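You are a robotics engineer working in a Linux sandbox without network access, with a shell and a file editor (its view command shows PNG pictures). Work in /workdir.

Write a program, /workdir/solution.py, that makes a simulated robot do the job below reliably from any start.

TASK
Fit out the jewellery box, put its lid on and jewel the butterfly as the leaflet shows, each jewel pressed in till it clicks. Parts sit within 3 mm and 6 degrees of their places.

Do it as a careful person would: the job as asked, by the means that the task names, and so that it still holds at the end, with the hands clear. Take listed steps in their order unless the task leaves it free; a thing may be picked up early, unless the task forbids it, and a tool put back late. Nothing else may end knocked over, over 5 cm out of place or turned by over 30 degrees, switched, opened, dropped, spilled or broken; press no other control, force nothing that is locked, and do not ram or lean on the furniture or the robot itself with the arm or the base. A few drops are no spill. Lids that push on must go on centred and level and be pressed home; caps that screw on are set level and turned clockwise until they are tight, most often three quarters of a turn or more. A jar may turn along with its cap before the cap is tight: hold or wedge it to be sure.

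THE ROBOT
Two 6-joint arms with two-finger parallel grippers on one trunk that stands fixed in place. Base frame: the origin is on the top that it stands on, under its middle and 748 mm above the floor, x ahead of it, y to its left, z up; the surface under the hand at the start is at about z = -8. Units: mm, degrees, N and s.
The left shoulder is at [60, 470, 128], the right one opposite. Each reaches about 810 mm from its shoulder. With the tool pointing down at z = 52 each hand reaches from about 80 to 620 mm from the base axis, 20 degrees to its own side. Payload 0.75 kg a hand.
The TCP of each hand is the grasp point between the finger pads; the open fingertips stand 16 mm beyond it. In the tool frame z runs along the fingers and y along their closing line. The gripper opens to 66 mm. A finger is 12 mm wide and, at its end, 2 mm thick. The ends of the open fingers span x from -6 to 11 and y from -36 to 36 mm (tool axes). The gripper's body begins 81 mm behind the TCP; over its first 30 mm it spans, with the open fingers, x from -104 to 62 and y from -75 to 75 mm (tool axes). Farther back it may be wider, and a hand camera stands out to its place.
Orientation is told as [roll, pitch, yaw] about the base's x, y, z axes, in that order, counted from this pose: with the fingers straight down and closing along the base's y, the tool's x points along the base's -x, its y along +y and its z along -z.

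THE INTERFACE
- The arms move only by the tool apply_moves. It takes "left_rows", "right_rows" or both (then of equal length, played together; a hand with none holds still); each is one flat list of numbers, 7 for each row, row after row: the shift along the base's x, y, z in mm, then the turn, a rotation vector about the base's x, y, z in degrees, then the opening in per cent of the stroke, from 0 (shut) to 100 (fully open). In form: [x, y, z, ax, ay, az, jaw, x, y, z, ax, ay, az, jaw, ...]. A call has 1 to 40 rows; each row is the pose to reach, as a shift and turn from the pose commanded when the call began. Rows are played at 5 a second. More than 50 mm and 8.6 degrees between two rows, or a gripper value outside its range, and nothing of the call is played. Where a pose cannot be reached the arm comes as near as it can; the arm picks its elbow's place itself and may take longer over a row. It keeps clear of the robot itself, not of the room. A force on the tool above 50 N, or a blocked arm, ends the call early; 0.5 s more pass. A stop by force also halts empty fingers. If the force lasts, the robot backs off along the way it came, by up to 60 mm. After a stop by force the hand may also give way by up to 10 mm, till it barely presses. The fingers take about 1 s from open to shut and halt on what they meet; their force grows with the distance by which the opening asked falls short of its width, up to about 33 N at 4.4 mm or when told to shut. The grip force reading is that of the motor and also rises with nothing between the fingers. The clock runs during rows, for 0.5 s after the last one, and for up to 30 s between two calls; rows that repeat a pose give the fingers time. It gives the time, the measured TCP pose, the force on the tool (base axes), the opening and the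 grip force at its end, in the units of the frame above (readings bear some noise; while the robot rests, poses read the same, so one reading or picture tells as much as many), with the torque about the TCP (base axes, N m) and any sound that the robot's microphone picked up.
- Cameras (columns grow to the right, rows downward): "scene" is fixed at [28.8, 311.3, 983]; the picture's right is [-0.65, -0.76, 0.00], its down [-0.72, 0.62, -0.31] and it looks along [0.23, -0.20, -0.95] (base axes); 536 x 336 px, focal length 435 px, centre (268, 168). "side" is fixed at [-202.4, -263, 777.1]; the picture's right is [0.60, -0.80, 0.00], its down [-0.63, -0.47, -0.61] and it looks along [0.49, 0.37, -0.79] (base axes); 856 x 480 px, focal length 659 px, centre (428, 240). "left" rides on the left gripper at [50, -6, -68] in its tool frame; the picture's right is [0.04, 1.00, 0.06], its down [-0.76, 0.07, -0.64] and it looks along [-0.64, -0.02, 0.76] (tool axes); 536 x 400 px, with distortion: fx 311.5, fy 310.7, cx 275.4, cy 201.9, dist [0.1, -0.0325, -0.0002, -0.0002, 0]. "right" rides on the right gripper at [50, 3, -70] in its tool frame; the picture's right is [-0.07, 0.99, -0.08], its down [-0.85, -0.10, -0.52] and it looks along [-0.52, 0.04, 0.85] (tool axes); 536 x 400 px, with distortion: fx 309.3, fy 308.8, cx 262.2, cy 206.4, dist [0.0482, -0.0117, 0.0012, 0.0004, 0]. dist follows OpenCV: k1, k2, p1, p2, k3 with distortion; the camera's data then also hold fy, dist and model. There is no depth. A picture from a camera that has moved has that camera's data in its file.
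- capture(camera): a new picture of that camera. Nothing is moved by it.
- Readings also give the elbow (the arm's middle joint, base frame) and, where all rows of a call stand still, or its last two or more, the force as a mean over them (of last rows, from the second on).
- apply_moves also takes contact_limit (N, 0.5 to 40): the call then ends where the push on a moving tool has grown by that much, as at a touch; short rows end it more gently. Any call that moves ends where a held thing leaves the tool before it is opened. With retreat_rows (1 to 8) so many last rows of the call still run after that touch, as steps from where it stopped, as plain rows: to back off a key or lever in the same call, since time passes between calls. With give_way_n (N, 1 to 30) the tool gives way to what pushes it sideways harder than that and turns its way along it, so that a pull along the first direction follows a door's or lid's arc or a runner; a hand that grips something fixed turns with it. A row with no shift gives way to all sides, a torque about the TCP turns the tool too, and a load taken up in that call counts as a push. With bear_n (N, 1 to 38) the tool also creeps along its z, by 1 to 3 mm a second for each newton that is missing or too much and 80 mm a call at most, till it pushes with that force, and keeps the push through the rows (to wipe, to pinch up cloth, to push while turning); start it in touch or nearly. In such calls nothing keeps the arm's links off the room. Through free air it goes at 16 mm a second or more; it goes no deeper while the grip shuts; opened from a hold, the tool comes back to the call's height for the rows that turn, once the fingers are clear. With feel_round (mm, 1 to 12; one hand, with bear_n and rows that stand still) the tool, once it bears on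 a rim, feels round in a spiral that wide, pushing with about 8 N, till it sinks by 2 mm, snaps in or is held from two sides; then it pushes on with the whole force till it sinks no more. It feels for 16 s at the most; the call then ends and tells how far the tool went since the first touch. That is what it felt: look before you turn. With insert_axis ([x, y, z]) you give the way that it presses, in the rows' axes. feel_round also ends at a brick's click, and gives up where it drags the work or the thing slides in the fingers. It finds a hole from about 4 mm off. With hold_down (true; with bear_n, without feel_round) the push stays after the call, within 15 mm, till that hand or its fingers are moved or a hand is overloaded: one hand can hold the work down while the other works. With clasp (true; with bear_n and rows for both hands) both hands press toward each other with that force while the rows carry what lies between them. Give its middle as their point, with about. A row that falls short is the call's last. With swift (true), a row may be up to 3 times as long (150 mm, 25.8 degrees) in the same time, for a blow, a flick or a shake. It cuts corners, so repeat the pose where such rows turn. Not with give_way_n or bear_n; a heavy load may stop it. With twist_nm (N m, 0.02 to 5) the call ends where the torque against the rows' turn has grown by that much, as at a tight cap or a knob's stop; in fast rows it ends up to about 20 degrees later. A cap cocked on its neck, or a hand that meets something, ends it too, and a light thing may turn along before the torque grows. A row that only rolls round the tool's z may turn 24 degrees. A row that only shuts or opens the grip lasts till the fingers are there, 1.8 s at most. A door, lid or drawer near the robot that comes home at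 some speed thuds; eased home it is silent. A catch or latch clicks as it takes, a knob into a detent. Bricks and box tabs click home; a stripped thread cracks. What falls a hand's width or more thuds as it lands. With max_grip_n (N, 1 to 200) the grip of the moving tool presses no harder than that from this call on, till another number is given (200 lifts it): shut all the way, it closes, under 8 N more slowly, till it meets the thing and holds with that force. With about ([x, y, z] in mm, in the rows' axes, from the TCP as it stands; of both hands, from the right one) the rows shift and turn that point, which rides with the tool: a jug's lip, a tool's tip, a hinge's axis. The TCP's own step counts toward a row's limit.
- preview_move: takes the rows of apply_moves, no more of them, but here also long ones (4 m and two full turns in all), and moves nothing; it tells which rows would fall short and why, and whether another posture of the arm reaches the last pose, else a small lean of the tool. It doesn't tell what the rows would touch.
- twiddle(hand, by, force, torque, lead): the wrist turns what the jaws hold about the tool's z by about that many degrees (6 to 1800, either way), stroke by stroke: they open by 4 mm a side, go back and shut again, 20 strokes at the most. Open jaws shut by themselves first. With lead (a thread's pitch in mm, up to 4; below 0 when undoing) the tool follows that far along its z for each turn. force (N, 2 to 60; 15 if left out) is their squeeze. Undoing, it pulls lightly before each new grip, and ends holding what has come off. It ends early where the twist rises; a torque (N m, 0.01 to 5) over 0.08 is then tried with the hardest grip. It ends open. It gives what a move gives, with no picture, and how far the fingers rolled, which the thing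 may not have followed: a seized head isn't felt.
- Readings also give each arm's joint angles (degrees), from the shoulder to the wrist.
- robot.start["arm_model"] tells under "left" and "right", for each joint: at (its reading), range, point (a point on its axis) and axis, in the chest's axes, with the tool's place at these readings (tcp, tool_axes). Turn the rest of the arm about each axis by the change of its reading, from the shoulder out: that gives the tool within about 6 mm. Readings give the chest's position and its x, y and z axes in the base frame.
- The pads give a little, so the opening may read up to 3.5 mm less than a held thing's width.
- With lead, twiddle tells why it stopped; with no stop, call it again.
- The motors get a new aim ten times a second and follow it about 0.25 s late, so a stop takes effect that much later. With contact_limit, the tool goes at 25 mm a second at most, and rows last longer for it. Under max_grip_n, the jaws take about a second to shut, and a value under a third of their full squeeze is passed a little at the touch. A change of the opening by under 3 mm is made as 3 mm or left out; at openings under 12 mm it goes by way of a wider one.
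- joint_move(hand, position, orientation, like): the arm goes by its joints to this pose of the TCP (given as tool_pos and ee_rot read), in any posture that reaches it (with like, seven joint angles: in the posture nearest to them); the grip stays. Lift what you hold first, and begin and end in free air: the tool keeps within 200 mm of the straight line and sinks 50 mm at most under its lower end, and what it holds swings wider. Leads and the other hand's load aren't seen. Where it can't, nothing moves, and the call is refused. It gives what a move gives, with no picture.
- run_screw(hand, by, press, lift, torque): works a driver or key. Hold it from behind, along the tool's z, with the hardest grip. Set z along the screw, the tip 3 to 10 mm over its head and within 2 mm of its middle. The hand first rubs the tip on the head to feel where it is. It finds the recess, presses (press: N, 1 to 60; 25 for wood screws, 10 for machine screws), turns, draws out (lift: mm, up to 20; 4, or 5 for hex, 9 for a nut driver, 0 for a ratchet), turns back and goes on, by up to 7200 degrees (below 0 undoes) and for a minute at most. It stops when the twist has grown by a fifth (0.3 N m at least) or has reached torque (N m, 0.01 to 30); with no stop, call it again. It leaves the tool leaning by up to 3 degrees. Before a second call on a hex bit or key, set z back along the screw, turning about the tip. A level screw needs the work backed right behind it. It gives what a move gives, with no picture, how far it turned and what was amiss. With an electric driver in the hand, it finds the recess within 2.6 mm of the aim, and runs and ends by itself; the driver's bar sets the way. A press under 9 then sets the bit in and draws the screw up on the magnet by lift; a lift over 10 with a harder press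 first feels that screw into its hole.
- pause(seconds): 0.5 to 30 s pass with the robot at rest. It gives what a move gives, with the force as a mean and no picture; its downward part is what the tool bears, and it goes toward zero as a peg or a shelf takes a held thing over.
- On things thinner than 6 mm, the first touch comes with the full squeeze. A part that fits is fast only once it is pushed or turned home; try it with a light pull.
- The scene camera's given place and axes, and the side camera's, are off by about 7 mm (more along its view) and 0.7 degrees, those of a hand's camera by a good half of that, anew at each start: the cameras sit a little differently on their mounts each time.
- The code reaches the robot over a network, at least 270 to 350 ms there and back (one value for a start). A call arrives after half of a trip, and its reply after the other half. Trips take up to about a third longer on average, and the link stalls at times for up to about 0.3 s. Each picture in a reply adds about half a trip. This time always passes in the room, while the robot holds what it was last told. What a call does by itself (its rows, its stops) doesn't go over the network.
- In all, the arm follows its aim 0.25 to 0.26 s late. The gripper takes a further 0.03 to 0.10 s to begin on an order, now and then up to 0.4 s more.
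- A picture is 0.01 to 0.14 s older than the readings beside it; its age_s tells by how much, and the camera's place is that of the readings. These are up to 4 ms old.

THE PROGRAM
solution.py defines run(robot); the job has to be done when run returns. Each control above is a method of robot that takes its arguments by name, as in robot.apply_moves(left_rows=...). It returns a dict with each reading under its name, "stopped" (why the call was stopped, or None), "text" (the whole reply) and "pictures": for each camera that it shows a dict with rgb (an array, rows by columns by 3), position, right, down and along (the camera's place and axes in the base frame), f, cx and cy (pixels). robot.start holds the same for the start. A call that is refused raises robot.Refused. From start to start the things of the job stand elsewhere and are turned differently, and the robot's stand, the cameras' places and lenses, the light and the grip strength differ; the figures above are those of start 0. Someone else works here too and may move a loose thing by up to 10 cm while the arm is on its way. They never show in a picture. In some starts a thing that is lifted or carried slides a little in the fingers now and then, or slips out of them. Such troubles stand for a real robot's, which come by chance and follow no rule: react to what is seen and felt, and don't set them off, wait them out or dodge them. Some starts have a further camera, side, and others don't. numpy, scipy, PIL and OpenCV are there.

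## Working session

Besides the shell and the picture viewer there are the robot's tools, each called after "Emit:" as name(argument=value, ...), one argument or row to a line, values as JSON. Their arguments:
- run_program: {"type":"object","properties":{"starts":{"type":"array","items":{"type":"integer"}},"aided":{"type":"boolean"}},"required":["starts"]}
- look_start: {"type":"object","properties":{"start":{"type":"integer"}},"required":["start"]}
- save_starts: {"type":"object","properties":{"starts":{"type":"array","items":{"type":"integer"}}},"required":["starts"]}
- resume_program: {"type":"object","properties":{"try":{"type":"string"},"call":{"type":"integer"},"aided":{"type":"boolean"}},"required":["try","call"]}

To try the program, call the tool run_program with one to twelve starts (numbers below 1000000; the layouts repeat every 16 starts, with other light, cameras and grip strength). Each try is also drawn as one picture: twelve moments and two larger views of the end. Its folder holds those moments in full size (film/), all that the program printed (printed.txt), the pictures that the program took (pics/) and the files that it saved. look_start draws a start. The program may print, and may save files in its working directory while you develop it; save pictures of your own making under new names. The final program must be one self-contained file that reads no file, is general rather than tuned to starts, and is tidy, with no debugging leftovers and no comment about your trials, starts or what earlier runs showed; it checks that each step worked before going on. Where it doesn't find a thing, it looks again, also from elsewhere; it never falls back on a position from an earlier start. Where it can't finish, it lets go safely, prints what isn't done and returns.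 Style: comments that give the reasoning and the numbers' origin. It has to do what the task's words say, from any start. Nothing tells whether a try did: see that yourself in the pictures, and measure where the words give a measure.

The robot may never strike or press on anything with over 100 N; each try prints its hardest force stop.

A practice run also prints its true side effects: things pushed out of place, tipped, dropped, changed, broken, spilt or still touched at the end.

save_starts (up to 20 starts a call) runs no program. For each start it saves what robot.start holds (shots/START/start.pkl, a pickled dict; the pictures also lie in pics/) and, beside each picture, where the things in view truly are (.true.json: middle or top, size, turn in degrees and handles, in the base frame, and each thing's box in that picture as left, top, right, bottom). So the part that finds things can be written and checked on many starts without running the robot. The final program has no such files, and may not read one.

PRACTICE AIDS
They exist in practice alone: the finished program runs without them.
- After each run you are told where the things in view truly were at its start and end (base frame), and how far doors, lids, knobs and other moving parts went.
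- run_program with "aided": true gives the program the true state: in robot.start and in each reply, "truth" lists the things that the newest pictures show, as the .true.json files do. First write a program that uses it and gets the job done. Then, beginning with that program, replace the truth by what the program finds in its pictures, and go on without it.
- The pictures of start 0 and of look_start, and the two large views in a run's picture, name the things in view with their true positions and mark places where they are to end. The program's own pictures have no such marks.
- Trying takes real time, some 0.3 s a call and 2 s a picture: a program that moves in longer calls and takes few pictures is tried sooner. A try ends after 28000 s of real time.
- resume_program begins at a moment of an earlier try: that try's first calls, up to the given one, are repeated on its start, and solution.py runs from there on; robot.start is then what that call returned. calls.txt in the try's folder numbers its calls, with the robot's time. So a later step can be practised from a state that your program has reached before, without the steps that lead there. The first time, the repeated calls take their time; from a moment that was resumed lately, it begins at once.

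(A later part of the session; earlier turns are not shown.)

```bash
cd /workdir && cat src/60_stock.py src/50_bench.py
```

```text
# ---------------------------------------------------------------------------------------------
# Finding the things, and finding them again when they have moved.
# ---------------------------------------------------------------------------------------------

class Stock(Bench):
    """Keeps track of where everything lies."""

    clasp_found = False

    def close_views(self, arm, point, distance, ways=(-Z, -Z)):
        first = self.look_at(arm, point, distance, ways[0])
        return [first, self.look_at(arm, point, distance, ways[1], unlike=[first])]

    def locate(self, thing, arm=None):
        """Search for box or lid round its last place, then measure it from close by. Gives those close views."""
        middle, facing, views, thing.lost = thing.pose[:3, 3], thing.pose[:3, 0], [], True
        arm = arm or self.nearer_arm(middle)
        for shift in np.vstack([(0, 0, 0), ring(80, 4), Y * 220, Y * -220]):
            views.append(self.look_at(arm, middle + shift, 320, unlike=views[-1:]))
            fit = self.spot(thing, views[-1:], middle + shift, 170) or self.spot(thing, views, middle, 170)
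            if not fit:
                continue
            # The box looks alike both ways round, but being pushed does not turn it that far.
            yaw = heading(fit.pose[:3, 0]) + 180 * (thing is self.box and fit.pose[:3, 0] @ facing < 0)
            thing.pose, thing.lost = pose((*fit.pose[:2, 3], self.table + self.height(thing)), rot_z(yaw)), False
            close = self.close_views(arm, apply(thing.pose, thing.hull).mean(0), 230)
            thing.lost = not thing.track(close, 4)
            if not thing.lost:
                return close
        raise Trouble(f"the {thing.name} is nowhere to be seen")

    def find_clasp(self):
        """Tell the box's front from its back, by the pictures from all round it and if need be by more."""
        views = [view for thing, view, seen in self.sightings
                 if thing is self.box and norm((view.pose @ seen - self.box.pose)[:3, 3]) < 5]
        for side in (1, -1, 1, -1, 0):
            votes = sum(self.box.clasp_votes(view) for view in views)
            if abs(votes) > 0.3 * abs(side):
                self.box.pose, self.clasp_found = self.box.pose @ pose(R=rot_z(180 * (votes < 0))), True
                return
            wall = apply(self.box.pose, (0, side * BOX_Y, 35))
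            views.append(self.look_at(self.nearer_arm(wall), wall, 230, self.box.pose[:3, :3] @ (0, -side, -1),
                                      views[-2:]))
        raise Trouble("the clasp cannot be made out")

    def survey(self, wide):
        """Pictures of the parts' side of the bench, which is to the right of the box; or of all of it."""
        rows = np.arange(-500, 700, 110) if wide else self.box.pose[1, 3] + np.arange(-420, 0, 110)
        views = []
        for k, y in enumerate(rows[::-1]):
            for x in (200, 340)[::(-1) ** k]:
                point = np.array([x, y, self.table + 15])
                views.append(self.look_at(self.nearer_arm(point), point, 260))
        return views

    def find_board(self, views, middle, radius):
        hits = scan(views, board_edges(Z), middle, radius, range(0, 360, 3), 3)
        fit = best_fit([fit_pose(views, board_edges, T, (4, 4, 1, 0.1, 0.1, 3), FINE) for _, T in hits], 0.45)
        if fit:
            self.board.pose, self.board.lost = fit.pose, False

    def find_dividers(self, views, middle, radius):
        for divider in self.dividers:
            if not divider.done:
                hits = [hit for floor in (BOARD_TOP, 0) for hit in
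                        scan(views, divider.edges(Z), middle + Z * (floor + DIVIDER_TOP), radius, range(0, 180, 2), 2)]
                fit = best_fit([fit_pose(views, divider.edges, T, (4, 3, 2, 0.1, 0.5, 2), FINE)
                                for score, T in hits if score > 0.2], 0.8)
                divider.lost = not fit
                if fit:
                    divider.pose = fit.pose
                    views = [view.without([divider]) for view in views]

    def leads(self, views, middle, radius, search, colours, width):
        """(strength, place, colour) of what may be a part of this width on the table or on the box, the best first."""
        found = []
        known = [thing for thing in self.placed() if thing is not self.board]
        for floor, reach, hidden in ((middle, radius, known),
                                     (self.box.pose[:3, 3] + Z * (52 if self.lid.done else 20), 130, self.lid.guests)):
            cell = 1.35 + width / 48
            places = level_grid(floor + Z * (8 + width / 4), cell, int(2 * reach / cell))
            flat = [top_down(view.without(hidden), places) for view in views]
            # Many things are grey, so a grey spot counts for less.
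            found += [(strength * (0.7 if colour == GREY else 1), place, colour)
                      for colour in colours for strength, place in spots(flat, places, colour, width)
                      if (floor is middle) != (np.abs(apply(inverse(self.box.pose), place)[:2]) < (BOX_X, BOX_Y)).all()]
        return sorted((lead for lead in found if lead[0] > (0.07 if search else 0.13)), key=self.promise, reverse=True)

    def promise(self, lead):
        """Spots at the far back are likely drawings on the leaflet, and places tried in vain make way for others."""
        strength, place, _ = lead
        return strength * 0.4 ** ((place[0] > 440) + sum(norm((place - blank)[:2]) < 15 for blank in self.blanks))

    def find_pad(self, views, middle, radius, search):
        self.pad.lost = True
        for _, place, _ in self.leads(views, middle, radius, search, [PURPLE], 80)[:3]:
            self.pad.pose = pose(place)
            if self.inspect(self.pad, self.nearer_arm(place)):
                return

    def find_jewels(self, views, middle, radius, search):
        # A faint spot does not show in every survey, so earlier ones are kept till they have been looked at.
        self.jewels = [jewel for jewel in self.jewels if not jewel.lost]
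        most = len(self.jewels) - len(self.lid.guests) + 16 + 5 * search
        leads = self.leads(views, middle, radius, search, [GREY, *HUES] + [DARK] * bool(search), 32)
        for strength, place, _ in leads:
            colours = {lead[2] for lead in leads if norm(lead[1] - place) < 15 and lead[0] > 0.7 * strength}
            if search > 1 or colours & {GREY, DARK}:
                colours = HUES
            jewel = Jewel([kind for kind in JEWELS if JEWELS[kind][1] in colours], pose(place))
            if len(self.jewels) < most and not jewel.near(self.jewels, 15):
                self.jewels.append(jewel)

    def take_stock(self, search=0):
        """Find the board and all loose parts but the lid. The first time, the arms are also calibrated there.

        A first search for a missing part also follows up faint spots; a second one covers the whole bench.
        """
        wide = search > 1
        views, first_time = self.survey(wide), self.board.lost
        middle = np.array([290, 100 if wide else self.box.pose[1, 3] - 250, self.table])
        area = middle, 620 if wide else 280
        self.find_board(views, *area)
        self.find_dividers([view.without([self.box]) for view in views], *area)
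        if first_time and not self.board.lost:
            for arm, count in ((self.right, 6), (self.left, 4)):
                views += self.circle(arm, self.board.pose[:3, 3], count)
                self.polish(arm, views, [thing for thing in (self.board, *self.dividers) if not thing.lost])
        if wide or not self.pad.done:
            self.jewels = list(self.lid.guests)
        if not self.pad.done:
            self.find_pad(views, *area, search)
        self.find_jewels(views, *area, search)

    def inspect(self, part, arm):
        """Look closely at a part, and at its host if it is in or on that. False if the part is not there."""
        part.lost, host, fit = True, part.host, None
        ways = np.array(part.sight_lines) @ rot_z(heading(part.pose[:3, 0])).T
        views = self.close_views(arm, part.pose[:3, 3], part.look_from, ways)
        hosted = host and part is not self.lid and norm(part.off_seat()[:3]) < 30
        if hosted:
            place = inverse(host.pose) @ part.pose
            if not host.track([view.without([part]) for view in views], 3):
                self.locate(host, arm)
                views = self.close_views(arm, (host.pose @ place)[:3, 3], part.look_from, ways)
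            part.pose = host.pose @ place
            fit = part.in_host(views)
        fit = fit or part.recognise(views)
        if fit:
            part.pose = fit.pose
            # A doubtful jewel that rests on nothing known is a drawing on the leaflet; one in a filled hole is no news.
            part.lost = part in self.jewels and (not (hosted or self.ground(part) or fit.worth > 0.8)
                                                 or part.near(self.lid.guests, 8))
        if part.lost:
            self.blanks.append(part.pose[:3, 3])
        return not part.lost

    def ground(self, jewel):
        """Two pictures leave a jewel's height in doubt, so rest it on table, board or lid. False if it is on none."""
        floors = [0, BOARD_TOP]
        if not self.board.lost:
            place = apply(inverse(self.board.pose), jewel.pose[:3, 3])[:2]
            beyond = (np.abs(place) - (BOARD_X, BOARD_Y)).max()
            floors = [0] * int(beyond > -6) + [BOARD_TOP] * int(beyond < 6)
            if norm(BOARD_HOLES[:, :2] - place).min() < 7 and tilt(jewel.pose) < 5:
                floors = [BOARD_TOP + BEZEL - PEG_END]
        rise = min(self.table + np.r_[floors, LID_ON_BOX - 2] - apply(jewel.pose, jewel.hull)[:, 2].min(), key=abs)
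        if abs(rise) < 5:
            jewel.pose = shifted(jewel.pose, Z * 0.85 * rise)
        return abs(rise) < 5

    def fetch(self, kind, host, seat):
        """A loose part of this kind, freshly seen; the one that was on its way to this seat comes first."""
        fitter = self.nearer_arm((host.pose @ seat)[:3, 3])
        for search in range(3):
            if search and kind in self.lid.kinds:
                self.locate(self.lid)
            elif search:
                self.take_stock(search)
            for part in sorted(self.parts(), key=lambda part: (part.seat is not seat, len(part.kinds) > 2)):
                if kind in part.kinds and not part.done and not part.lost:
                    part.host, part.seat, place = host, seat, part.pose[:3, 3]
                    arm = fitter if norm((fitter.shoulder - place)[:2]) < 600 else self.nearer_arm(place)
                    if self.inspect(part, arm) and kind in part.kinds:
                        return part
        raise Trouble(f"the {kind} is nowhere to be seen")

# ---------------------------------------------------------------------------------------------
# The bench: how the hands get about without touching anything, and how they are calibrated.
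# ---------------------------------------------------------------------------------------------

CRUISE = 105.0           # of the lowest point of hand and load over the table; the lidded box is 82 mm high
TRUNK_RADIUS = 60.0


def finger_points(gap):
    """Points on the outside of both fingers, which widen like wedges from their tips (tool frame)."""
    points = WEDGE + Y * gap / 2
    return np.vstack([points, points * MIRROR_Y])


WEDGE = np.array([(x, y, TIP[2] - back) for back in (0, 3, 6, 10, 15, 21, 28, 36, 45, 54)
                  for x in np.linspace(-3.5 - 0.36 * back, 7.5 + 0.2 * back, 4) for y in (0.1 * back, 2 + 0.44 * back)])


def hand_turn(yaw, lean=(0, 0, 0)):
    """The fingers pointing down, turned by the yaw and then leant by a rotation vector."""
    return rot(lean) @ rot_z(yaw) @ FINGERS_DOWN


class Bench:
    """The arms and the things, with the ways to look at those and to calibrate on them."""

    def __init__(self, robot):
        self.robot = robot
        self.left, self.right = self.arms = Arm(robot, "left"), Arm(robot, "right")
        self.working = None
        self.table = -5.0
        self.box, self.board, self.lid, self.pad = Box(), Board(), Lid(), Pad()
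        self.dividers = [Divider("long divider", 80.5), Divider("short divider", 55.5), Divider("short divider", 55.5)]
        self.jewels = []
        self.sightings = []
        self.blanks = []         # places where a part was looked for in vain
        self.failures = []       # poses of a hand at which a grip or a fitting went wrong

    def parts(self):
        return [*self.dividers, self.pad, self.lid, *self.jewels]

    def placed(self, but=None):
        """The things that are known to lie about."""
        return [thing for thing in (self.box, self.board, *self.parts())
                if not thing.lost and thing not in (but, self.left.load, self.right.load)]

    def gaps(self, points, but=None):
        """How near these points come to the trunk, to the leaflet and to each block of the things close by."""
        # The leaflet stands behind the kit and leans back; the wall here is a safe stand-in for it.
        behind = max([420] + [apply(thing.pose, thing.hull)[:, 0].max() + 15 for thing in self.placed()
                              if thing is but or thing not in self.jewels])
        gaps = [norm(points[:, :2]).min() - TRUNK_RADIUS, behind + (points @ (-1, 0, 0.5)).min() - 0.5 * self.table]
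        for thing in self.placed(but):
            if norm(points - thing.pose[:3, 3]).min() < norm(thing.hull).max() + 60:
                gaps += list(thing.distances(points).min(0))
        return np.array(gaps)

    def hand_gaps(self, T, opening, but=None):
        """The same for a hand, and the table. The coarse points of its body count as 8 mm nearer."""
        fingers, body = apply(T, finger_points(opening)), apply(T, HAND_POINTS)
        return np.r_[self.gaps(fingers, but), fingers[:, 2].min() - self.table + 2,
                     self.gaps(body, but) - 8, body[:, 2].min() - self.table - 8]

    def nearer_arm(self, point):
        return min(self.arms, key=lambda arm: norm(arm.shoulder - point))

    def lifted(self, arm, T):
        return shifted(T, Z * max(self.table + CRUISE - arm.lowest(T), 0))

    def park(self):
        if self.working:
            self.travel(self.working, pose((300, 1.15 * self.working.shoulder[1], 230), FINGERS_DOWN))
        self.working = None

    def travel(self, arm, T):
        """Bring a hand to a pose in free air, over the top of the things, while the other keeps out of the way."""
        if self.working is not arm:
            self.park()
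        self.working = arm
        if not arm.aim_known:
            arm.glide(self.lifted(arm, arm.tool()), step=20)
            arm.rehome(arm.tool())
        start = arm.tool()
        if norm((T - start)[:2, 3]) < 25 and np.abs(wrap(arm.joints_for(T) - arm.q)).max() < 15:
            return arm.glide(T, step=20)
        arm.swing(self.lifted(arm, start), self.lifted(arm, T), T)

    def viewpoints(self, arm, point, distance, aside=0.0):
        """Poses of a hand in reach, with their joints, from which its camera sees a point above the fingers."""
        sight = apply(arm.mount, unit((aside, -0.4 if arm.load else -0.22, 1)) * distance)
        leans = np.vstack([(0, 0, 0), ring(14, 6), ring(28, 8)])
        for yaw, lean in itertools.product(range(-180, 180, 20), leans):
            R = hand_turn(yaw, lean)
            T = pose(point - R @ sight, R)
            if arm.lowest(T) > self.table + (CRUISE if arm.load else 0.3 * min(distance, 200)) and arm.margin(T) > 3:
                yield T, arm.joints_for(T)

    def hidden(self, point, T, arm):
        """Whether something stands between a point and the camera of a hand at this pose."""
        way = unit((T @ arm.mount)[:3, 3] - point)
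        return self.gaps(point + np.outer(np.arange(24, 100, 3), way)).min() < 2

    def look_at(self, arm, point, distance, way=-Z, unlike=()):
        """A picture of a point, taken about along a way, with little travel, and not from where others were."""
        def cost(option):
            eye = (option[0] @ arm.mount)[:3, 3]
            crowd = sum(max(28 - angle_between(eye - point, view.pose[:3, 3] - point), 0) for view in unlike)
            return angle_between(point - eye, way) + 0.15 * np.abs(option[1] - arm.q).max() + 2 * crowd

        if arm.opening < STROKE and not arm.load:
            arm.jaws(STROKE)
        for stretch in (1, 1.25, 1.6, 2, 2.5):
            clear = (T for T, _ in sorted(self.viewpoints(arm, point, distance * stretch), key=cost)
                     if self.hand_gaps(T, STROKE).min() > 0.11 * min(distance, 200))
            options = list(itertools.islice(clear, 25))
            if options:
                self.travel(arm, min(options, key=lambda T: self.hidden(point, T, arm)))
                return arm.look().without([arm.load] if arm.load else [])
        raise Trouble(f"the {arm.name} camera cannot get a view of {np.round(point)}")

    def circle(self, arm, point, count):
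        """Pictures of a point from poses as unlike each other as can be, so that every joint's error shows."""
        options = []
        for distance, aside in itertools.product(range(220, 500, 50), (0, 0.4, -0.4)):
            if (distance < 330 and not aside) or len(options) < 60:
                options += [(T, q) for T, q in self.viewpoints(arm, point, distance, aside)
                            if angle_between((T @ arm.mount)[:3, 3] - point, Z) < 54
                            and self.hand_gaps(T, STROKE).min() > 24]
        if not options:
            return
        joints = np.array([q for _, q in options]) * (2, 1.5, 1, 2, 2, 1)
        chosen = [norm(joints - joints.mean(0)).argmin()]
        while len(chosen) < count:
            chosen.append(norm(joints[:, None] - joints[chosen]).min(1).argmax())
        for index in sorted(chosen, key=lambda index: joints[index, 5] * -np.sign(arm.q[5])):
            self.travel(arm, options[index][0])
            yield arm.look()

    def height(self, thing):
        """How high the origin of box or lid is over the table."""
        return 0.0 if thing is self.box else LID_ON_BOX if self.lid.pressed else LID_FACE

    def spot(self, thing, views, middle, radius):
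        """The box or the lid in pictures whose own pose may be centimetres and degrees off; or None."""
        middle = np.r_[middle[:2], self.table + self.height(thing)]
        guesses = scan(views, thing.edges(Z * 1000), middle, radius, range(0, 360, 4), 4, 4)
        fits = [fit_pose(views, thing.edges, T, (15, 15, 15, 4, 4, 4), COARSE, grid([0], [0], (-10, 0, 10)))
                for _, T in guesses]
        return best_fit([fit for fit in fits if fit.found > 170 - 8 * len(thing.guests)], 0.8)

    def sight(self, thing, view, middle, radius):
        fit = self.spot(thing, [view], middle, radius)
        if fit:
            self.sightings.append((thing, view, inverse(view.pose) @ fit.pose))
            thing.pose, thing.lost = level(fit.pose), False
        return fit

    def adjust(self):
        """Fit the arms' errors and the table's height so that box and lid lie level and alike in all pictures.

        True if all but one of them agree in the end; otherwise something was moved in between.
        """
        spread = np.r_[np.tile([1, 0.5, 0.5, 3, 3, 4, 6, 6, 6, 0.5, 0.5, 0.5, 2, 2, 2, 0.4, 0.4, 0.4], 2), 8]
        pairs = np.array([(i, j) for i, j in itertools.combinations(range(len(self.sightings)), 2)
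                          if self.sightings[i][0] is self.sightings[j][0]], int).reshape(-1, 2)
        heights = [self.height(thing) for thing, _, _ in self.sightings]

        def misses(values, scale):
            self.left.errors, self.right.errors, (rise,) = np.split(values * spread, (18, 36))
            self.table = rise - 5
            T = np.array([view.arm.tool(view.q) @ view.arm.mount @ seen for _, view, seen in self.sightings])
            places = np.c_[T[:, :2, 3], heading(T[:, :, 0].T)]
            apart = places[pairs[:, 0]] - places[pairs[:, 1]]
            apart[:, 2] = 2 * wrap(apart[:, 2], 180)
            # One picture gives a place to about 0.5 mm and a tilt to about 0.006.
            off = np.r_[(T[:, 2, 3] - heights - self.table) / 0.5, T[:, :2, 2].ravel() / 0.006, apart.ravel() / 1.5]
            return np.r_[np.sign(off) * scale * np.sqrt(np.log1p((off / scale) ** 2)), values]

        values = np.zeros(37)
        for scale in (20, 6, 1.5):
            best = least_squares(misses, values, args=(scale,), max_nfev=15, ftol=1e-4)
            values = best.x
        misses(values, scale)
        for arm, slope in zip(self.arms, np.split(best.jac / spread, (18, 36), axis=1)):
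            arm.certainty = slope.T @ slope
        seen_at = {}
        for thing, view, seen in self.sightings:
            view.arm.register(view)
            T = view.pose @ seen
            thing.pose = pose((*T[:2, 3], self.table + self.height(thing)), rot_z(heading(T[:3, 0])))
            seen_at.setdefault(thing, []).append(T[:2, 3])
        return sum((norm(places - np.median(places, 0)) > 5).sum() for places in seen_at.values()) < 2

    def polish(self, arm, views, things):
        """Refine an arm's errors on the edges of things that stand level, in pictures from all round."""
        def moved(k, values):
            *shift, yaw = values[18 + 4 * k:][:4]
            return things[k].pose @ pose(shift, rot_z(yaw))

        def place(view, k, values):
            return inverse(arm.tool(view.q, arm.errors + values[:18]) @ arm.mount) @ moved(k, values)

        views = [view for view in views if view.arm is arm]
        covariance = block_diag(np.linalg.inv(arm.certainty), *[np.diag([3, 3, 0.4, 2]) ** 2] * len(things))
        fit = fit_edges([(view, thing.edges, partial(place, view, k))
                         for view in views for k, thing in enumerate(things)], covariance, FINE)
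        arm.errors = arm.errors + fit.values[:18]
        for k, thing in enumerate(things):
            thing.pose = moved(k, fit.values)
        for view in views:
            arm.register(view)

    def calibrate(self):
        """Find the errors of cameras and arms, and where box and lid lie."""
        views = {arm: [] for arm in self.arms}
        for arm in self.arms:
            arm.rehome(shifted(arm.tool(), Z * 15))
            for opening in (20, 42, STROKE):
                arm.jaws(opening)
                views[arm].append(arm.look())
            arm.fit_mount(views[arm])
        self.working = self.right
        for _ in range(4):
            self.sightings, missing = [], [self.box, self.lid]
            for point in grid((280, 200, 340), (150, 400, 0, 570, 280, -150)):
                if missing:
                    view = self.look_at(self.left, point, 380)
                    missing = [thing for thing in missing if not self.sight(thing, view, point, 220)]
            if missing:
                raise Trouble(f"the {missing[0].name} is nowhere to be seen")
            # The left hand sees the box both before and after the right one, so a move in between would show.
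            for arm, thing, count in ((self.left, self.lid, 6), (self.left, self.box, 8),
                                      (self.right, self.box, 10), (self.left, self.box, 2)):
                for view in self.circle(arm, thing.pose[:3, 3] + Z * 30 * (thing is self.box), count):
                    self.sight(thing, view, thing.pose[:3, 3], 130)
                    views[arm].append(view)
            if self.adjust():
                for arm in self.arms:
                    arm.balance(views[arm])
                return
            self.left.errors = self.right.errors = np.zeros(18)
        raise Trouble("the pictures of box and lid do not agree")
```

```bash
cd /workdir && cat src/70_plan.py src/80_fit.py
```

```text
# ---------------------------------------------------------------------------------------------
# Choosing hand and grip. Costs are in points; setting a part down to take it anew costs REGRASP.
# ---------------------------------------------------------------------------------------------

REGRASP = 30.0
Station = namedtuple("Station", "cost pose opening")       # a part's pose, and how far the fingers open there


class Planner(Stock):
    """Finds the cheapest way for a part to its seat: at once, or by way of the table."""

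    def strain(self, arm, T):
        """The cost of an awkward posture, and of one that is within 50 mm or 50 degrees of a failure."""
        lean, slant = angle_between(T[:3, 2], -Z), abs(90 - angle_between(T[:3, 1], Z))
        margin = arm.margin(shifted(T, Z * 20)) if lean < 46 and slant < 30 else -1
        if margin <= 0:
            return np.inf
        likeness = sum(max(1 - np.linalg.norm((T - failure) * (0.8, 0.8, 0.8, 0.02)), 0) for failure in self.failures)
        return 0.25 * lean + 0.4 * slant + 1.5 * max(12 - margin, 0) + 12 * likeness

    def best_station(self, arm, part, grasp, options, limit=np.inf):
        """Of some (cost, pose) for a part, that where the hand has the easiest posture and the most room."""
        best = Station(np.inf, None, None)
        for cost, T in sorted(((cost + self.strain(arm, T @ grasp.pose), T) for cost, T in options if cost < limit),
                              key=lambda option: option[0]):
            for slack, fine in ((5, 0), (2.5, 4)):
                if cost + fine < min(best.cost, limit):
                    gaps = self.hand_gaps(T @ grasp.pose, grasp.width + 2 * slack, part)
                    total = cost + fine + 0.6 * ((6 - gaps).clip(0) ** 2).sum()
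                    if total < best.cost and gaps.min() > -2:
                        best = Station(total, T, grasp.width + 2 * slack)
        return best

    def at_seat(self, arm, part, grasp, turns):
        """The best way to get to a part's seat. The nearer the camera is to the host's middle, the more it sees."""
        seats = [shifted(part.seat, Z * part.drop) @ pose(R=rot_z(yaw)) for yaw in turns]
        options = [(0.1 * norm(apply(T @ grasp.pose, 30 * X)[:2]), part.host.pose @ T) for T in seats]
        return self.best_station(arm, part, grasp, options if abs(grasp.lean) <= part.most_lean else [])

    def at_table(self, arm, part, grasp, spot, limit=np.inf):
        """The best way to set a part down at a spot, as nearly upright as the grip allows."""
        options = []
        for lean in range(-45, 46, 5):
            R = hand_turn(0, Y * lean) @ grasp.pose[:3, :3].T
            cost = REGRASP * (1 + part.turns_left(angle_between(R[:, 2], Z)))
            place = (*spot, self.table - (part.hull @ R[2]).min())
            for T in [pose(place, rot_z(yaw) @ R) for yaw in range(0, 360, 20) if cost < limit]:
                outline = np.vstack([part.hull * share for share in (0.25, 0.5, 0.75, 1)])
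                options.append((cost + ((12 - self.gaps(apply(T, outline), part)).clip(0) ** 2).sum(), T))
        return self.best_station(arm, part, grasp, options, limit)

    def free_spot(self, arm, part):
        """A clear place on the table that both this hand and the one nearer to the seat can reach."""
        seat = (part.host.pose @ part.seat)[:3, 3]
        # Beyond the board, which lies some 300 mm to the right of the box, are things that do not belong to the kit.
        places = grid(range(130, 400, 10), np.arange(self.box.pose[1, 3] - 340, 660, 10), [self.table + 8])
        gaps = [thing.distances(places).min(1) for thing in self.placed(part)]
        room = np.min([norm(places) - TRUNK_RADIUS, *gaps], 0)
        cost = 0.03 * (norm(part.hull[:, :2]).max() + 50 - room).clip(0) ** 2 + 0.03 * norm(places - part.pose[:3, 3])
        for user in (arm, self.nearer_arm(seat)):
            # With the fingers straight down an arm reaches from 170 to 585 mm.
            cost += 0.01 * (np.abs(norm((places - user.shoulder)[:, :2]) - 380) - 140).clip(0) ** 2
        return places[cost.argmin(), :2]

    def plan(self, part):
        """The hand, the grip and the station for picking a part up, and whether it then goes straight to its seat."""
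        grasps = part.grasps()
        seatings = {(arm, grasp): self.at_seat(arm, part, grasp, part.symmetry).cost
                    for arm in self.arms for grasp in grasps}
        easiest = min(seatings.values())
        if easiest == np.inf:
            raise Trouble(f"no hand reaches the seat of the {part.name}")
        best, choice = np.inf, None
        for arm in self.arms:
            spot = self.free_spot(arm, part)
            for grasp in sorted(grasps, key=lambda grasp: abs(grasp.lean)):
                start = self.best_station(arm, part, grasp, [(grasp.cost, T) for T in part.alike(part.pose)], best)
                if start.cost < best:
                    direct = seatings[arm, grasp] - easiest
                    onward = min(direct, self.at_table(arm, part, grasp, spot, min(direct, best - start.cost)).cost)
                    if start.cost + onward < best:
                        best, choice = start.cost + onward, (arm, grasp, start, onward == direct)
        if not choice:
            raise Trouble(f"no hand can get at the {part.name}")
        return choice

# ---------------------------------------------------------------------------------------------
# The job.
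# ---------------------------------------------------------------------------------------------

class Fitter(Planner):
    """Picks the parts up, carries them and seats them."""

    def __init__(self, robot):
        super().__init__(robot)
        # (kind, host, seat) in the leaflet's order. The pad goes in the middle cell on the clasp's side.
        standing = FLOOR + DIVIDER_TOP
        self.steps = [("long divider", self.box, pose(Z * standing)),
                      *[("short divider", self.box, pose((x, 0, standing), rot_z(90))) for x in (SLOT_X, -SLOT_X)],
                      ("ring pad", self.box, pose((0, -(INNER_Y + DIVIDER_HALF) / 2, FLOOR + PAD_HALVES[2]))),
                      ("lid", self.box, pose(Z * LID_ON_BOX)),
                      *[(kind, self.lid, pose(hole + Z * BEZEL))
                        for kind, pair in zip(JEWELS, LID_HOLES.reshape(-1, 2, 3)) for hole in pair]]

    def open_steps(self):
        return [(kind, host, seat) for kind, host, seat in self.steps
                if not any(part.seat is seat for part in host.guests)]

    def pick(self, arm, part, grasp, opening):
        def goal(back=0.0):
            return shifted(part.pose @ grasp.pose @ pose(Z * min(18 - back, 0)), up * min(back, 18))

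        # The hand comes along its fingers, which keeps the part in the picture. The last stretch leads down in their
        # plane, so that neither brushes it.
        across = (part.pose @ grasp.pose)[:3, 1]
        up = unit(Z - across * across[2])
        self.travel(arm, self.lifted(arm, goal(40)))
        arm.jaws(opening)
        for back, doubt in ((40, 3), (22, 1)):
            arm.glide(goal(back), step=20)
            if not part.track([arm.look()], doubt, 0.5):
                raise Trouble(f"the {part.name} is no longer where it was")
        arm.settle(goal(18), 1.0)
        self.failures.append(goal())                 # until it has worked
        arm.glide(goal(), step=4, learn=False)
        arm.lower(goal(), 1.5)
        if arm.over(goal()) > 2.5:
            raise Trouble(f"the fingers met something on their way to the {part.name}")
        arm.jaws(0)
        if not 0.45 * grasp.width < arm.gap < grasp.width + 2:
            arm.jaws(opening)
            raise Trouble(f"the fingers missed the {part.name}")
        self.failures.pop()
        # The jaws centre and align the part; along their faces it stays as it is.
        off = pose_twist(inverse(arm.tool()) @ goal()) * (1, 0, 1, 0, 1, 0)
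        arm.load, arm.grasp, arm.hold = part, grasp, twist_pose(off) @ inverse(grasp.pose)
        part.pressed, part.pushes, arm.hold_seen = False, 0, False
        self.check_hold(arm, arm.look())
        arm.glide(shifted(arm.tool(), Z * 35), step=6)

    def check_hold(self, arm, view):
        """See how the load sits in the fingers; it may have slid. False if that cannot be made out."""
        part, grip = arm.load, inverse(arm.hold) @ pose(TIP - 4 * Z)
        if arm.gap < 0.3 * arm.grasp.width:
            raise Trouble(f"the {part.name} has slipped out")
        fit = best_fit([part.in_hand(view, grip, not arm.hold_seen)], 0.85 * part.least_share)
        if fit:
            part.pose, arm.hold, arm.hold_seen = fit.pose, inverse(arm.tool()) @ fit.pose, True
        return bool(fit)

    def let_go(self, arm, opening):
        arm.load.pose = arm.tool() @ arm.hold
        arm.load = None
        arm.jaws(opening)
        arm.glide(self.lifted(arm, arm.tool()))

    def set_down(self, arm):
        part = arm.load
        station = self.at_table(arm, part, arm.grasp, self.free_spot(arm, part))
        if station.pose is None:
            raise Trouble(f"there is no room to set the {part.name} down")
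        self.travel(arm, shifted(station.pose @ inverse(arm.hold), Z * 25))
        self.check_hold(arm, arm.look())
        T = station.pose @ inverse(arm.hold)
        arm.glide(shifted(T, Z * 6), step=6)
        arm.lower(T, min(self.table + 2 - apply(T, TIP)[2], -4))
        if part in self.dividers:
            arm.bear(10)             # in case it has swivelled in the fingers, this stands it on its whole edge
        arm.bear(0)
        self.let_go(arm, station.opening)

    def press(self, arm, part):
        """Push harder step by step, up to the part's force or a step beyond its click."""
        try:
            for force in np.arange(8, part.press + 1, 4):
                clicked = arm.clicked
                arm.bear(force)
                # At a reading of 50 N the robot stops and backs off, which would pull at a part that it holds.
                if clicked or (arm.load and arm.push > 38):
                    break
            arm.bear(4)          # with no push left at all, the arm might pull
        except Trouble as trouble:
            print(trouble)

    def seat(self, arm):
        def goal(stage, nudge=(0, 0, 0)):
            return host.pose @ seat @ shifted(stage, nudge) @ inverse(arm.hold)

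        def aim(height, doubt):
            if norm(pose_twist(arm.hold @ arm.grasp.pose)[3:]) > 15 or not arm.reaches(goal(stages[0][0])):
                raise Trouble(f"the {part.name} has swivelled in the fingers")
            self.travel(arm, goal(stages[0][0], Z * height))
            view = arm.look()
            known = self.check_hold(arm, view)
            # The lid fills the picture, so it goes by the last sight of the box and by touch.
            if part is not self.lid and not host.track([view.without([part])], doubt) and doubt > 1:
                host.lost = True
                raise Trouble(f"the {host.name} is no longer where it was")
            return known

        part, host = arm.load, arm.load.host
        station = self.at_seat(arm, part, arm.grasp, part.symmetry)
        if station.pose is None:
            raise Trouble(f"the seat of the {part.name} is out of reach")
        seat = inverse(host.pose) @ shifted(station.pose, -Z * part.drop)
        stages = part.way_in(seat)
        for tries, nudge in enumerate(part.nudges):
            if not any([aim(45, 3), aim(6, 1)]) and tries:
                raise Trouble(f"the {part.name} has shifted in the fingers")
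            way = [[goal(stage, nudge) for stage in stretch] for stretch in stages]
            end = shifted(way[-1][-1], Z * (part.drop - stages[-1][-1][2, 3]))
            if part.drop:
                end[2, 3] = (station.pose @ arm.grasp.pose)[2, 3]
            arm.glide(way[0][0], step=3)
            arm.settle(way[0][0])
            arm.clicked = False
            for stretch in way:
                arm.glide(*stretch, step=1.7, learn=False)
                if arm.over(stretch[-1]) > 6:
                    break
            else:
                arm.lower(end, 1 if part.drop else -5)
            if -4.5 < arm.over(end) < part.guided:
                if not part.drop:
                    self.press(arm, part)
                self.let_go(arm, station.opening)
                part.pressed = arm.clicked or part not in self.jewels
                return
            self.failures += [end] * (tries == 0)
            arm.glide(shifted(arm.tool(), Z * (8 - arm.over(way[0][0]))), step=4)
        raise Trouble(f"the {part.name} does not go in")

    def push_home(self, part):
        """Press on top of a part in its seat with the tips of the shut fingers, and feel whether it is down."""
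        def goal(height=0.0, side=1):
            return shifted(host.pose @ place, Z * (height - part.drop) + side * astray)

        host, arm, top = part.host, self.nearer_arm(part.pose[:3, 3]), Grasp(Z * part.hull[:, 2].max(), 90, 0, -5)
        astray = (part.pose - host.pose @ part.seat)[:3, 3] * (X + Y) * (part is self.pad)
        station = self.at_seat(arm, part, top, range(0, 360, 30))
        if station.pose is None:
            raise Trouble(f"the {part.name} is out of reach")
        place = inverse(host.pose) @ station.pose @ top.pose
        self.travel(arm, self.lifted(arm, goal()))
        arm.jaws(0)
        arm.glide(goal(45), step=20)
        if not host.track([arm.look().without([part])], 3):
            raise Trouble(f"the {host.name} is no longer where it was")
        arm.glide(goal(9), step=8)
        arm.settle(goal(9), 1.0)
        arm.clicked = False
        arm.lower(goal())
        self.press(arm, part)
        part.pressed = arm.clicked if part in self.jewels else arm.over(goal()) < 4
        part.pushes += 1
        if astray.any():
            arm.glide(goal(arm.over(goal()) - 3, side=-1), step=1, learn=False)       # drags it to its middle
        arm.glide(self.lifted(arm, arm.tool()))

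    def carry(self, part):
        """Take a part to its seat, or else to a place on the table from which that can be done."""
        arm, grasp, start, direct = self.plan(part)
        part.pose = start.pose
        self.pick(arm, part, grasp, start.opening)
        if not direct:
            return self.set_down(arm)
        try:
            self.seat(arm)
        except Trouble as trouble:
            if part is self.lid or not part.host.lost:
                raise
            print(f"{trouble}; looking again")
            self.locate(part.host, arm)
            self.seat(arm)

    def recover(self):
        """After a mishap: get the hand empty and clear."""
        arm = self.working
        if not arm:
            return
        if arm.load and arm.gap < 0.3 * arm.grasp.width:
            arm.load.pose = arm.tool() @ arm.hold
            arm.load.lost, arm.load = True, None
        self.travel(arm, self.lifted(arm, arm.tool()))
        if arm.load:
            self.set_down(arm)

    def review(self):
        """Fitting one part may have disturbed another. Such a divider counts as loose again."""
        views = self.locate(self.box)
        for divider in self.dividers:
            self.box.guests.remove(divider)
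            fit = divider.in_host(views)
            divider.pose = fit.pose if fit else self.box.pose @ divider.seat
            if fit and divider.within(divider.leeway):
                self.box.guests.append(divider)

    def advance(self, kind, host, seat):
        """Look at the part for this step and do what it needs next. The step is done once it is seen in its seat."""
        part = self.fetch(kind, host, seat)
        if part.pressed and part.within(part.leeway):
            host.guests.append(part)
            if part is self.pad:
                self.review()
            if part is self.lid:
                self.take_stock()
        elif part.pushes < 2 and (part.within(part.leeway) or part.within(part.in_seat)):
            self.push_home(part)
        else:
            self.carry(part)

    def work(self):
        """Go through the steps in their order. Each gets twenty rounds, and a round with a mishap counts twice."""
        rounds, mishap = Counter(), False
        while self.open_steps():
            kind, host, seat = self.open_steps()[0]
            rounds[id(seat)] += 1 + mishap
            if rounds[id(seat)] > 20:
                return
            try:
                if mishap:
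                    self.recover()
                if not self.clasp_found:
                    self.calibrate()
                    self.find_clasp()
                elif mishap and not (host is self.box and norm((self.lid.pose - host.pose)[:2, 3]) < 120):
                    self.locate(host)        # it may have been pushed; but a box under its lid cannot be measured
                if not self.jewels:
                    self.take_stock()
                self.advance(kind, host, seat)
                mishap = False
            except (Trouble, self.robot.Refused) as trouble:
                print(f"{trouble}; looking again")
                mishap = True

    def withdraw(self):
        """Get the hands empty and out of the way."""
        for _ in range(3):
            try:
                self.recover()
                return self.park()
            except (Trouble, self.robot.Refused) as trouble:
                print(trouble)


def run(robot):
    fitter = Fitter(robot)
    fitter.work()
    fitter.withdraw()
    missing = [kind for kind, _, _ in fitter.open_steps()]
    print("Not fitted: " + ", ".join(missing) if missing else "All parts are fitted.")
```

```bash
cd /workdir && cat src/45_things.py
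```

```text
# ---------------------------------------------------------------------------------------------
# The things on the bench: how each is recognised, gripped and seated.
# ---------------------------------------------------------------------------------------------

COARSE, FINE = (16, 10, 6, 3, 2, 2), (8, 5, 3, 2, 2)       # reaches of a fit, in pixels
JEWELS = {"small pink jewel": (SMALL, PINK), "small teal jewel": (SMALL, TEAL), "small blue jewel": (SMALL, BLUE),
          "large teal jewel": (LARGE, TEAL), "large purple jewel": (LARGE, PURPLE)}


def best_fit(fits, least_share):
    """The fit that explains the most edges, with a fine for those that it misses; None if all are poor."""
    return max((fit for fit in fits if fit.share > least_share and fit.found > 10),
               key=lambda fit: fit.found * (1 - 0.4 / fit.share), default=None)


class Thing:
    """A thing with edges for the camera, and blocks (lowest corner, highest corner) to keep clear of."""

    rounding = 0.0

    def __init__(self, name, blocks):
        self.name, self.blocks = name, np.array(blocks, float)
        self.hull = np.vstack([grid(*block.T) for block in self.blocks])
        self.pose, self.lost = None, True
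        self.guests = []         # the parts that are seated in it

    def bare(self, edges, eye):
        """Those of its edges that its guests do not hide."""
        return unhidden(edges, eye, [bounds(apply(part.seat, part.hull), 1) for part in self.guests])

    def distances(self, points):
        """How far each point is from each block; below zero it is inside."""
        local = apply(inverse(self.pose), points).reshape(-1, 1, 3)
        out = np.maximum(self.blocks[:, 0] - local, local - self.blocks[:, 1])
        aside = norm(out[..., :2].clip(0)) + out[..., :2].max(2).clip(None, 0) - self.rounding
        out = np.stack([aside, out[..., 2]], -1)
        return norm(out.clip(0)) + out.max(2).clip(None, 0)

    def track(self, views, doubt, least_share=0.6):
        """Correct its place by about so many mm, and its yaw by half as many degrees. False if it is not there."""
        spread = np.array([1, 1, 0.3, 0.01, 0.01, 0.5]) * doubt
        fits = [fit_pose(views, self.edges, self.pose, spread, reaches, axes=pose(R=self.pose[:3, :3].T))
                for reaches in ([COARSE, FINE] if doubt > 2 else [FINE])]
        # Where few edges show, the long reach may catch a wrong one: so a jump has to explain clearly more of them.
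        fit = max(fits, key=lambda fit: fit.share - 0.01 * norm(fit.values[:2]))
        if not best_fit([fit], least_share):
            return False
        self.pose = fit.pose
        return True


class Box(Thing):
    def __init__(self):
        super().__init__("box", BOX_BLOCKS)

    def edges(self, eye):
        return self.bare(box_edges(eye), eye)

    def clasp_votes(self, view):
        """Above zero if the picture shows the bright clasp on the -y wall or bare wood on the other."""
        votes = 0.0
        for side in (1, -1):
            wall = grid((-6, 0, 6, -36, -30, -24, 24, 30, 36), (-side * (BOX_Y + 1),), (31, 35, 39))
            pixels = view.project(apply(self.pose, wall)).reshape(3, -1, 2)
            eye = apply(inverse(self.pose), view.pose[:3, 3]) - wall.mean(0)
            seen = view.shows(pixels).all(1)
            if angle_between(eye, -side * Y) < 75 and seen[0] and seen[1:].any():
                middle, *beside = sample(view.rgb, pixels[seen])[..., 1].mean(1)
                votes += side * np.clip(middle / (np.mean(beside) + 1e-6) - 1.25, -0.2, 0.2)
        return votes


class Board(Thing):
    edges = staticmethod(board_edges)

    def __init__(self):
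        super().__init__("board", [((-BOARD_X, -BOARD_Y, 0), (BOARD_X, BOARD_Y, BOARD_TOP))])


class Grasp:
    """The tool's pose in a part's frame: spun about the part's z, and leant about the closing line."""

    def __init__(self, tip, spin, lean, width, cost=0.0):
        R = rot_z(spin) @ rot_y(lean) @ FINGERS_DOWN
        self.pose, self.lean, self.width, self.cost = pose(tip - R @ TIP, R), lean, width, cost


class Part(Thing):
    """A thing that has to be brought to its seat, a pose in the frame of its host."""

    host = seat = None
    pressed, pushes = False, 0
    nudges = np.outer((0, 0, 1.5, -1.5), X)  # where it does not go in, it is tried again, then to the sides
    symmetry = (0, 180)          # turns about its z that make no difference
    least_share = 0.8            # of its edges that have to be seen to recognise it
    look_from = 160.0
    sight_lines = (-Z, -Z)       # the ways to look at it, in its own frame
    most_lean = 30               # of the fingers, while they seat it
    drop = 0.0                   # it is let go this far over its seat
    guided = 3.5                 # this far over that, it has found its way in
    press = 16.0                 # N to push it home with
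    leeway = (2.5, 2.5, 2.5, 4, 2, 3)        # how far it may be seen off its seat, along and about its own axes
    in_seat = 0                  # beyond its leeway but within this, it is pushed into place and not taken out

    def __init__(self, name, blocks):
        super().__init__(name, blocks)
        self.kinds = [name]

    @property
    def done(self):
        return self.host is not None and self in self.host.guests

    @property
    def pose(self):
        """Once it is seated, it and its host move as one."""
        return self.host.pose @ self.seat if self.done else self.loose_pose

    @pose.setter
    def pose(self, T):
        if self.done:
            self.host.pose = T @ inverse(self.seat)
        self.loose_pose = T

    def alike(self, T):
        return [T @ pose(R=rot_z(yaw)) for yaw in self.symmetry]

    def off_seat(self):
        """Shift and turn from its seat."""
        return min((pose_twist(inverse(T) @ self.pose) for T in self.alike(self.host.pose @ self.seat)),
                   key=lambda off: norm(off[3:]))

    def within(self, limits):
        return (np.abs(self.off_seat()) < limits).all()

    def way_in(self, seat):
        """Stretches of poses over its seat, in that frame; after each it is felt whether the part went along."""
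        return [[pose(Z * 9.7)]]             # a jewel's peg and the lid's lip are 6 mm deep

    def turns_left(self, tilt):
        """How many more times it has to be turned over if it is let go at this tilt."""
        return 0 if tilt < 1 else np.inf

    def held_edges(self, grip, gap):
        return self.edges

    def in_hand(self, view, grip, fresh):
        """A fit of how it sits in the fingers. The grip has the tool's axes and lies where the fingers press.

        One picture can hardly tell a shift across the fingers from one along them. A fresh grip errs across them;
        later on, the part can have slid toward their tips or swivelled.
        """
        spread, shifts = np.array(self.slack, float), (2 * X, -2 * X)
        if not fresh:
            spread[[0, 2]], shifts = (0.25 * spread[0], 3), (4 * Z, -4 * Z)
        starts = [0 * X, *shifts, *np.outer((2.5, -2.5), spread * np.eye(6)[4])]
        fitted = partial(fit_pose, [view], self.held_edges(grip, view.gap), self.pose, spread, axes=grip)
        return max(fitted(FINE), fitted(COARSE, starts), key=lambda fit: fit.score)

    def in_host(self, views):
        """A fit of it in its seat or lodged over that, where the box and the other parts hide much of it; or None."""
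        def fitted(edges, place, spread, reaches):
            def showing(eye):
                own = edges(eye)
                return unhidden((apply(place, own[0]), *own), apply(place, eye), blocks)[1:]

            return fit_pose(views, showing, self.host.pose @ place, spread, reaches)

        blocks = [*self.host.blocks] + [bounds(apply(part.seat, part.hull)) for part in self.host.guests]
        return (best_fit([fitted(self.seated_edges, self.seat, (2, 2, 1, 0.5, 0.3, 2), FINE)], 0.9 * self.least_share)
                or best_fit([fitted(self.edges, self.seat @ T, (3, 2, 4, 4, 4, 2), COARSE) for T in self.lodgings()],
                            self.least_share))


class Divider(Part):
    look_from = 200.0
    sight_lines = ((0, 0.45, -1), (0, -0.45, -1))
    nudges = np.outer((0, 0, 2, -2), Y)
    guided = 6.0
    press = 12.0
    slack = (2, 0.3, 1, 0.5, 1.5, 1)
    leeway, in_seat = (3, 2.5, 3, 4, 2, 3), (4, 3, 10, 6, 6, 3)

    def __init__(self, name, half):
        super().__init__(name, [np.outer((-1, 1), (half, DIVIDER_HALF, DIVIDER_TOP))])
        self.half = half

    def way_in(self, seat):
        # It has only a millimetre of play, so it goes in aslant, well clear of the wall at its lower end. That end
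        # then leans on the wall while the other end comes down, which therefore cannot miss. Farther down it
        # levels out, or it would wedge, and circles to find its slots.
        rim = BOX_TOP - FLOOR
        entry = [(4.8, 0, rim + 16), (4.8, 0, rim + 12), (-3.6, 0, rim), (-3.6, 0, rim - 3)]
        way = [shifted(self.slanted(np.interp(z, (rim - 17, rim - 3), (0, -8)), 0), (x, y, z))
               for x, y, z in (*entry, *helix(rim - 3.5, rim - 27, 2) * MIRROR_X)]
        return [way[:20], way[20:36], way[36:]]

    def slanted(self, first, second):
        """Its pose over the seat when its two ends are so high."""
        return pose(Z * ((first + second) / 2 - DIVIDER_TOP),
                    rot_y(np.degrees(np.arcsin((first - second) / 2 / self.half)))) @ pose(Z * DIVIDER_TOP)

    def edges(self, eye):
        return divider_edges(self.half)

    seated_edges = edges

    def grasps(self):
        # An end or a notch close to the camera shows how it sits in the fingers. 10 mm deep leaves the
        # fingertips above the clips and the jewels.
        places = (0, -14, 46, -46) if self.half > 70 else (-16, -22, -30, 16, 28)
        return [Grasp((x, 0, DIVIDER_TOP - 10), 0, lean, 2 * DIVIDER_HALF, 0.25 * abs(x - places[self.half < 70]))
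                for x in places for lean in range(-30, 31, 10)]

    def lodgings(self):
        """Each end may be down, on its ribs or on the rim."""
        return [self.slanted(*ends) for ends in itertools.product((0, 14, 28, 40), repeat=2)]

    def recognise(self, views):
        starts = [(x, y, 0, 0, pitch) for x, y, pitch in np.vstack([(0, 0, 0), 7 * np.eye(3), -7 * np.eye(3)])]
        fit = fit_pose(views, self.edges, self.pose, (6, 6, 3, 0.1, 6, 4), COARSE, starts)
        return best_fit([fit], self.least_share)


class Pad(Part):
    edges, seated_edges = staticmethod(pad_edges), staticmethod(partial(pad_edges, in_cell=True))
    least_share = 0.55
    most_lean = 20
    drop = 14.0                  # any lower, the opening fingers would take hold of the dividers beside it
    press = 8.0
    slack = (1.5, 0.2, 1, 0.5, 4, 0.5)
    leeway, in_seat = (1.7, 2.4, 3.5, 5, 5, 5), (6, 5, 9, 12, 12, 10)

    def __init__(self):
        super().__init__("ring pad", [(-PAD_HALVES, PAD_HALVES)])

    def way_in(self, seat):
        # It passes the rim (40) well clear of it, then moves over its cell above the dividers (28). The ribs leave it
        # less than a millimetre to either side, so it circles as it comes down between them.
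        y = 5 * seat[1, 1]
        return [[pose(point) for point in ((0, y, 47), (0, y, 37), Z * 34, *helix(30, 18, 1.6), Z * 17)]]

    def grasps(self):
        found = []
        for spin, lean in itertools.product((0, 90), range(-180, 180, 10)):
            up = (rot_z(spin) @ rot_y(lean))[:, 2]
            surface = 1 / np.abs(up / PAD_HALVES).max()
            found.append(Grasp(up * (surface - 13), spin, lean, 2 * PAD_HALVES[0 if spin else 1]))
        return found

    def held_edges(self, grip, gap):
        def squashed(eye):
            points, directions, signs = pad_edges(eye / scale)
            return points * scale, unit(directions * scale), signs

        # The jaws read about a millimetre less than its width, and it bulges a little.
        scale = np.where(np.abs(grip[:3, 1]) > 0.7, (gap + 1) / 2 / PAD_HALVES, 1.02)
        return squashed

    def lodgings(self):
        """It may stick on its way down, or be tipped toward any side."""
        tips = np.vstack([(0, 0, 0), ring(22, 4), ring(44, 4)])
        return [pose(Z * z, rot(tip)) for tip in tips for z in (8, 16, 24)]

    def turns_left(self, tilt):
        return tilt / 40 if tilt < 30 else 1 + abs(tilt - 90) / 40 if tilt < 115 else np.inf

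    def recognise(self, views):
        places = grid(*[np.arange(-12.5, 13, 2.5)] * 2, (-11, -5, 0, 5, 11)) + self.pose[:3, 3]
        guesses = []
        for face, count in ((np.eye(3), 4), (rot_y(90), 3), (rot(X * 90), 3), (rot_y(180), 2)):
            guesses += match(views, pad_edges, [rot_z(yaw) @ face for yaw in range(0, 360, 11)], places, 1.5)[:count]
        fits = [fit_pose(views, pad_edges, T, (4, 4, 4, 10, 10, 10), COARSE) for T in guesses]
        return best_fit(fits, self.least_share)


class Lid(Part):
    symmetry = (0,)
    look_from = 220.0
    most_lean = 20
    nudges = np.vstack([(0, 0, 0), ring(1.4, 4), ring(2.6, 6)])
    press = 24.0
    slack = (2, 1, 2, 2, 3, 2)               # how far it may be off in the fingers, along and about the tool's axes
    leeway = (150, 150, 2.5, 1.5, 1.2, 60)   # level and at this height, its lip can only be inside the box

    def __init__(self):
        super().__init__("lid", [((-BOX_X, -BOX_Y, -LID_FACE), (BOX_X, BOX_Y, 0)), HANDLE_BLOCK])

    def edges(self, eye):
        return self.bare(lid_edges(eye), eye)

    def grasps(self):
        return [Grasp(Z * (4 + abs(lean) / 12), spin, lean, 15) for spin in (90, 270) for lean in range(-20, 21, 10)]

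    def recognise(self, views):
        return best_fit([fit_pose(views, self.edges, self.pose, (8, 8, 5, 4, 4, 4), (24,) + COARSE)], 0.75)


class Jewel(Part):
    """A jewel, or a spot that may be one. Its kinds are those that it could still turn out to be."""

    symmetry = range(0, 360, 15)
    look_from = 140.0
    most_lean = 10
    press = 44.0
    slack = (1.2, 0.3, 0.3, 0.3, 0.5, 0.1)
    leeway = (4, 4, 5, 8, 8, 180)            # its click tells the rest

    def __init__(self, kinds, T):
        super().__init__("jewel", [((0, 0, -BEZEL), (0, 0, 2 * BEZEL))])
        self.pose, self.lost = T, False
        self.narrow_to(kinds)

    def narrow_to(self, kinds):
        self.kinds = kinds
        radii, colours = zip(*[JEWELS[kind] for kind in kinds])
        self.rounding, self.colour = max(radii), colours[0] if len(set(colours)) == 1 else ANY
        self.hull = np.vstack([ring(PEG_RADIUS - 0.5, 16, -PEG_END), ring(0.96 * self.rounding, 24, -BEZEL),
                               ring(self.rounding, 24, BEZEL), ring(self.rounding / 2, 8, BEZEL + self.rounding / 2)])

    def distances(self, points):
        """A grey spot may be no jewel at all, so it is kept clear of but never bars the way."""
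        return super().distances(points).clip(1 if len(self.kinds) == len(JEWELS) else -np.inf)

    def near(self, others, distance):
        return any(norm((self.pose - other.pose)[:3, 3]) < distance for other in others)

    def edges(self, eye):
        """Seen aslant from above, the far facets mirror what is behind them, so their edge is left out."""
        edges = points, _, signs = jewel_edges(self.rounding, self.colour, eye)
        far = (signs != ANY) & (points[:, :2] @ unit(eye[:2]) < -0.3 * self.rounding)
        return select(edges, ~far) if 27 < angle_between(eye, Z) < 50 and tilt(self.pose) < 20 else edges

    def grasps(self):
        # From above the tips stop short of the bezel's foot; from the side they go well past its widest part.
        return [Grasp(rot_y(lean)[:, 2] * -(1.7 + 2.3 * np.sin(np.radians(lean)) ** 2), 0, lean, 2 * self.rounding)
                for lean in range(-180, 180, 5)]

    def turns_left(self, tilt):
        # Up to 55 degrees it falls onto peg and rim, up to 105 onto its side, and beyond that back onto its crown.
        return 0 if tilt < 1 else 1 + abs(tilt - 35) / 200 if tilt < 52 else 2 + (max(tilt - 95, 0) / 10) ** 2

    def in_host(self, views):
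        """Once it has clicked, it need only be seen standing there."""
        fit = fit_pose(views, self.edges, self.host.pose @ self.seat, (1.5, 1.5, 1, 0.01, 0.01, 0.01), FINE)
        return best_fit([fit], 0.6) if self.pressed else None

    def recognise(self, views):
        places = grid(*[np.arange(-10.5, 11, 1.5)] * 2, (-6, -3, 0, 3)) + self.pose[:3, 3]
        fits = {kind: max(jewel_fits(views, places, *JEWELS[kind]), key=lambda fit: fit.worth) for kind in self.kinds}
        best = max(fits, key=lambda kind: fits[kind].worth)
        fit = fits[best]
        if fit.share < 0.68 or fit.colours < 0.65:
            return None
        # The farther it is turned over, the less its stone shows; face down it shows only its size.
        least = fit.worth - np.interp(tilt(fit.pose), (50, 100, 120), (0, 0.06, 1))
        self.narrow_to([kind for kind in fits if JEWELS[kind][0] == JEWELS[best][0] and fits[kind].worth >= least])
        return fit


def jewel_fits(views, places, radius, colour):
    """Fits of a jewel that stands, lies on peg and rim, leans on something, or lies on its side, a facet or its top."""
    edges = partial(jewel_edges, radius, colour)
    for slant, loose in ((0, 0), (74 - 3.3 * radius, 3), (68, 5), (93, 2), (132, 6), (180, 0)):
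        turns = [rot_z(yaw) @ rot_y(slant) for yaw in range(0, 360, 20 if loose else 360)]
        for T in match(views, edges, turns, places, 0.8)[:2]:
            fit = fit_pose(views, edges, T, (3, 3, 2, 3 * loose + 0.01, loose + 0.01, 0.01), FINE)
            fit.colours = true_colours(views, edges, fit.pose, colour)
            # The metal mirrors its surroundings. So colours count for less than edges, and a standing jewel, whose
            # bezel hardly shows against the ground, gets a head start.
            fit.worth = fit.share * np.sqrt(fit.colours) * (1 if slant else 1.25)
            yield fit


def true_colours(views, edges, T, colour):
    """For a jewel at this pose: the share of its edges that have the stone's colour, or none, just inside them."""
    right = [0.0]
    for view in views:
        seen = inverse(view.pose) @ T
        points, directions, signs = edges(inverse(seen)[:3, 3])
        pixels, normals = view.trace(seen, points, directions)
        # Colours bleed across an edge, yet a stone may show as no more than a sliver: so two depths are tried.
        inside = pixels + np.multiply.outer((1.2, 2.6), normals) * view.focal[0] / seen[2, 3]
        tints = {hue: tint(sample(view.rgb, inside), hue) for hue in HUES}
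        most = np.max(list(tints.values()), 0)
        stone = (tints[colour] > 0.22) * tints[colour] / most.clip(0.22)
        right += list(np.where(signs == ANY, most[1] < 0.35, stone.max(0))[view.shows(pixels)])
    return np.mean(right)
```

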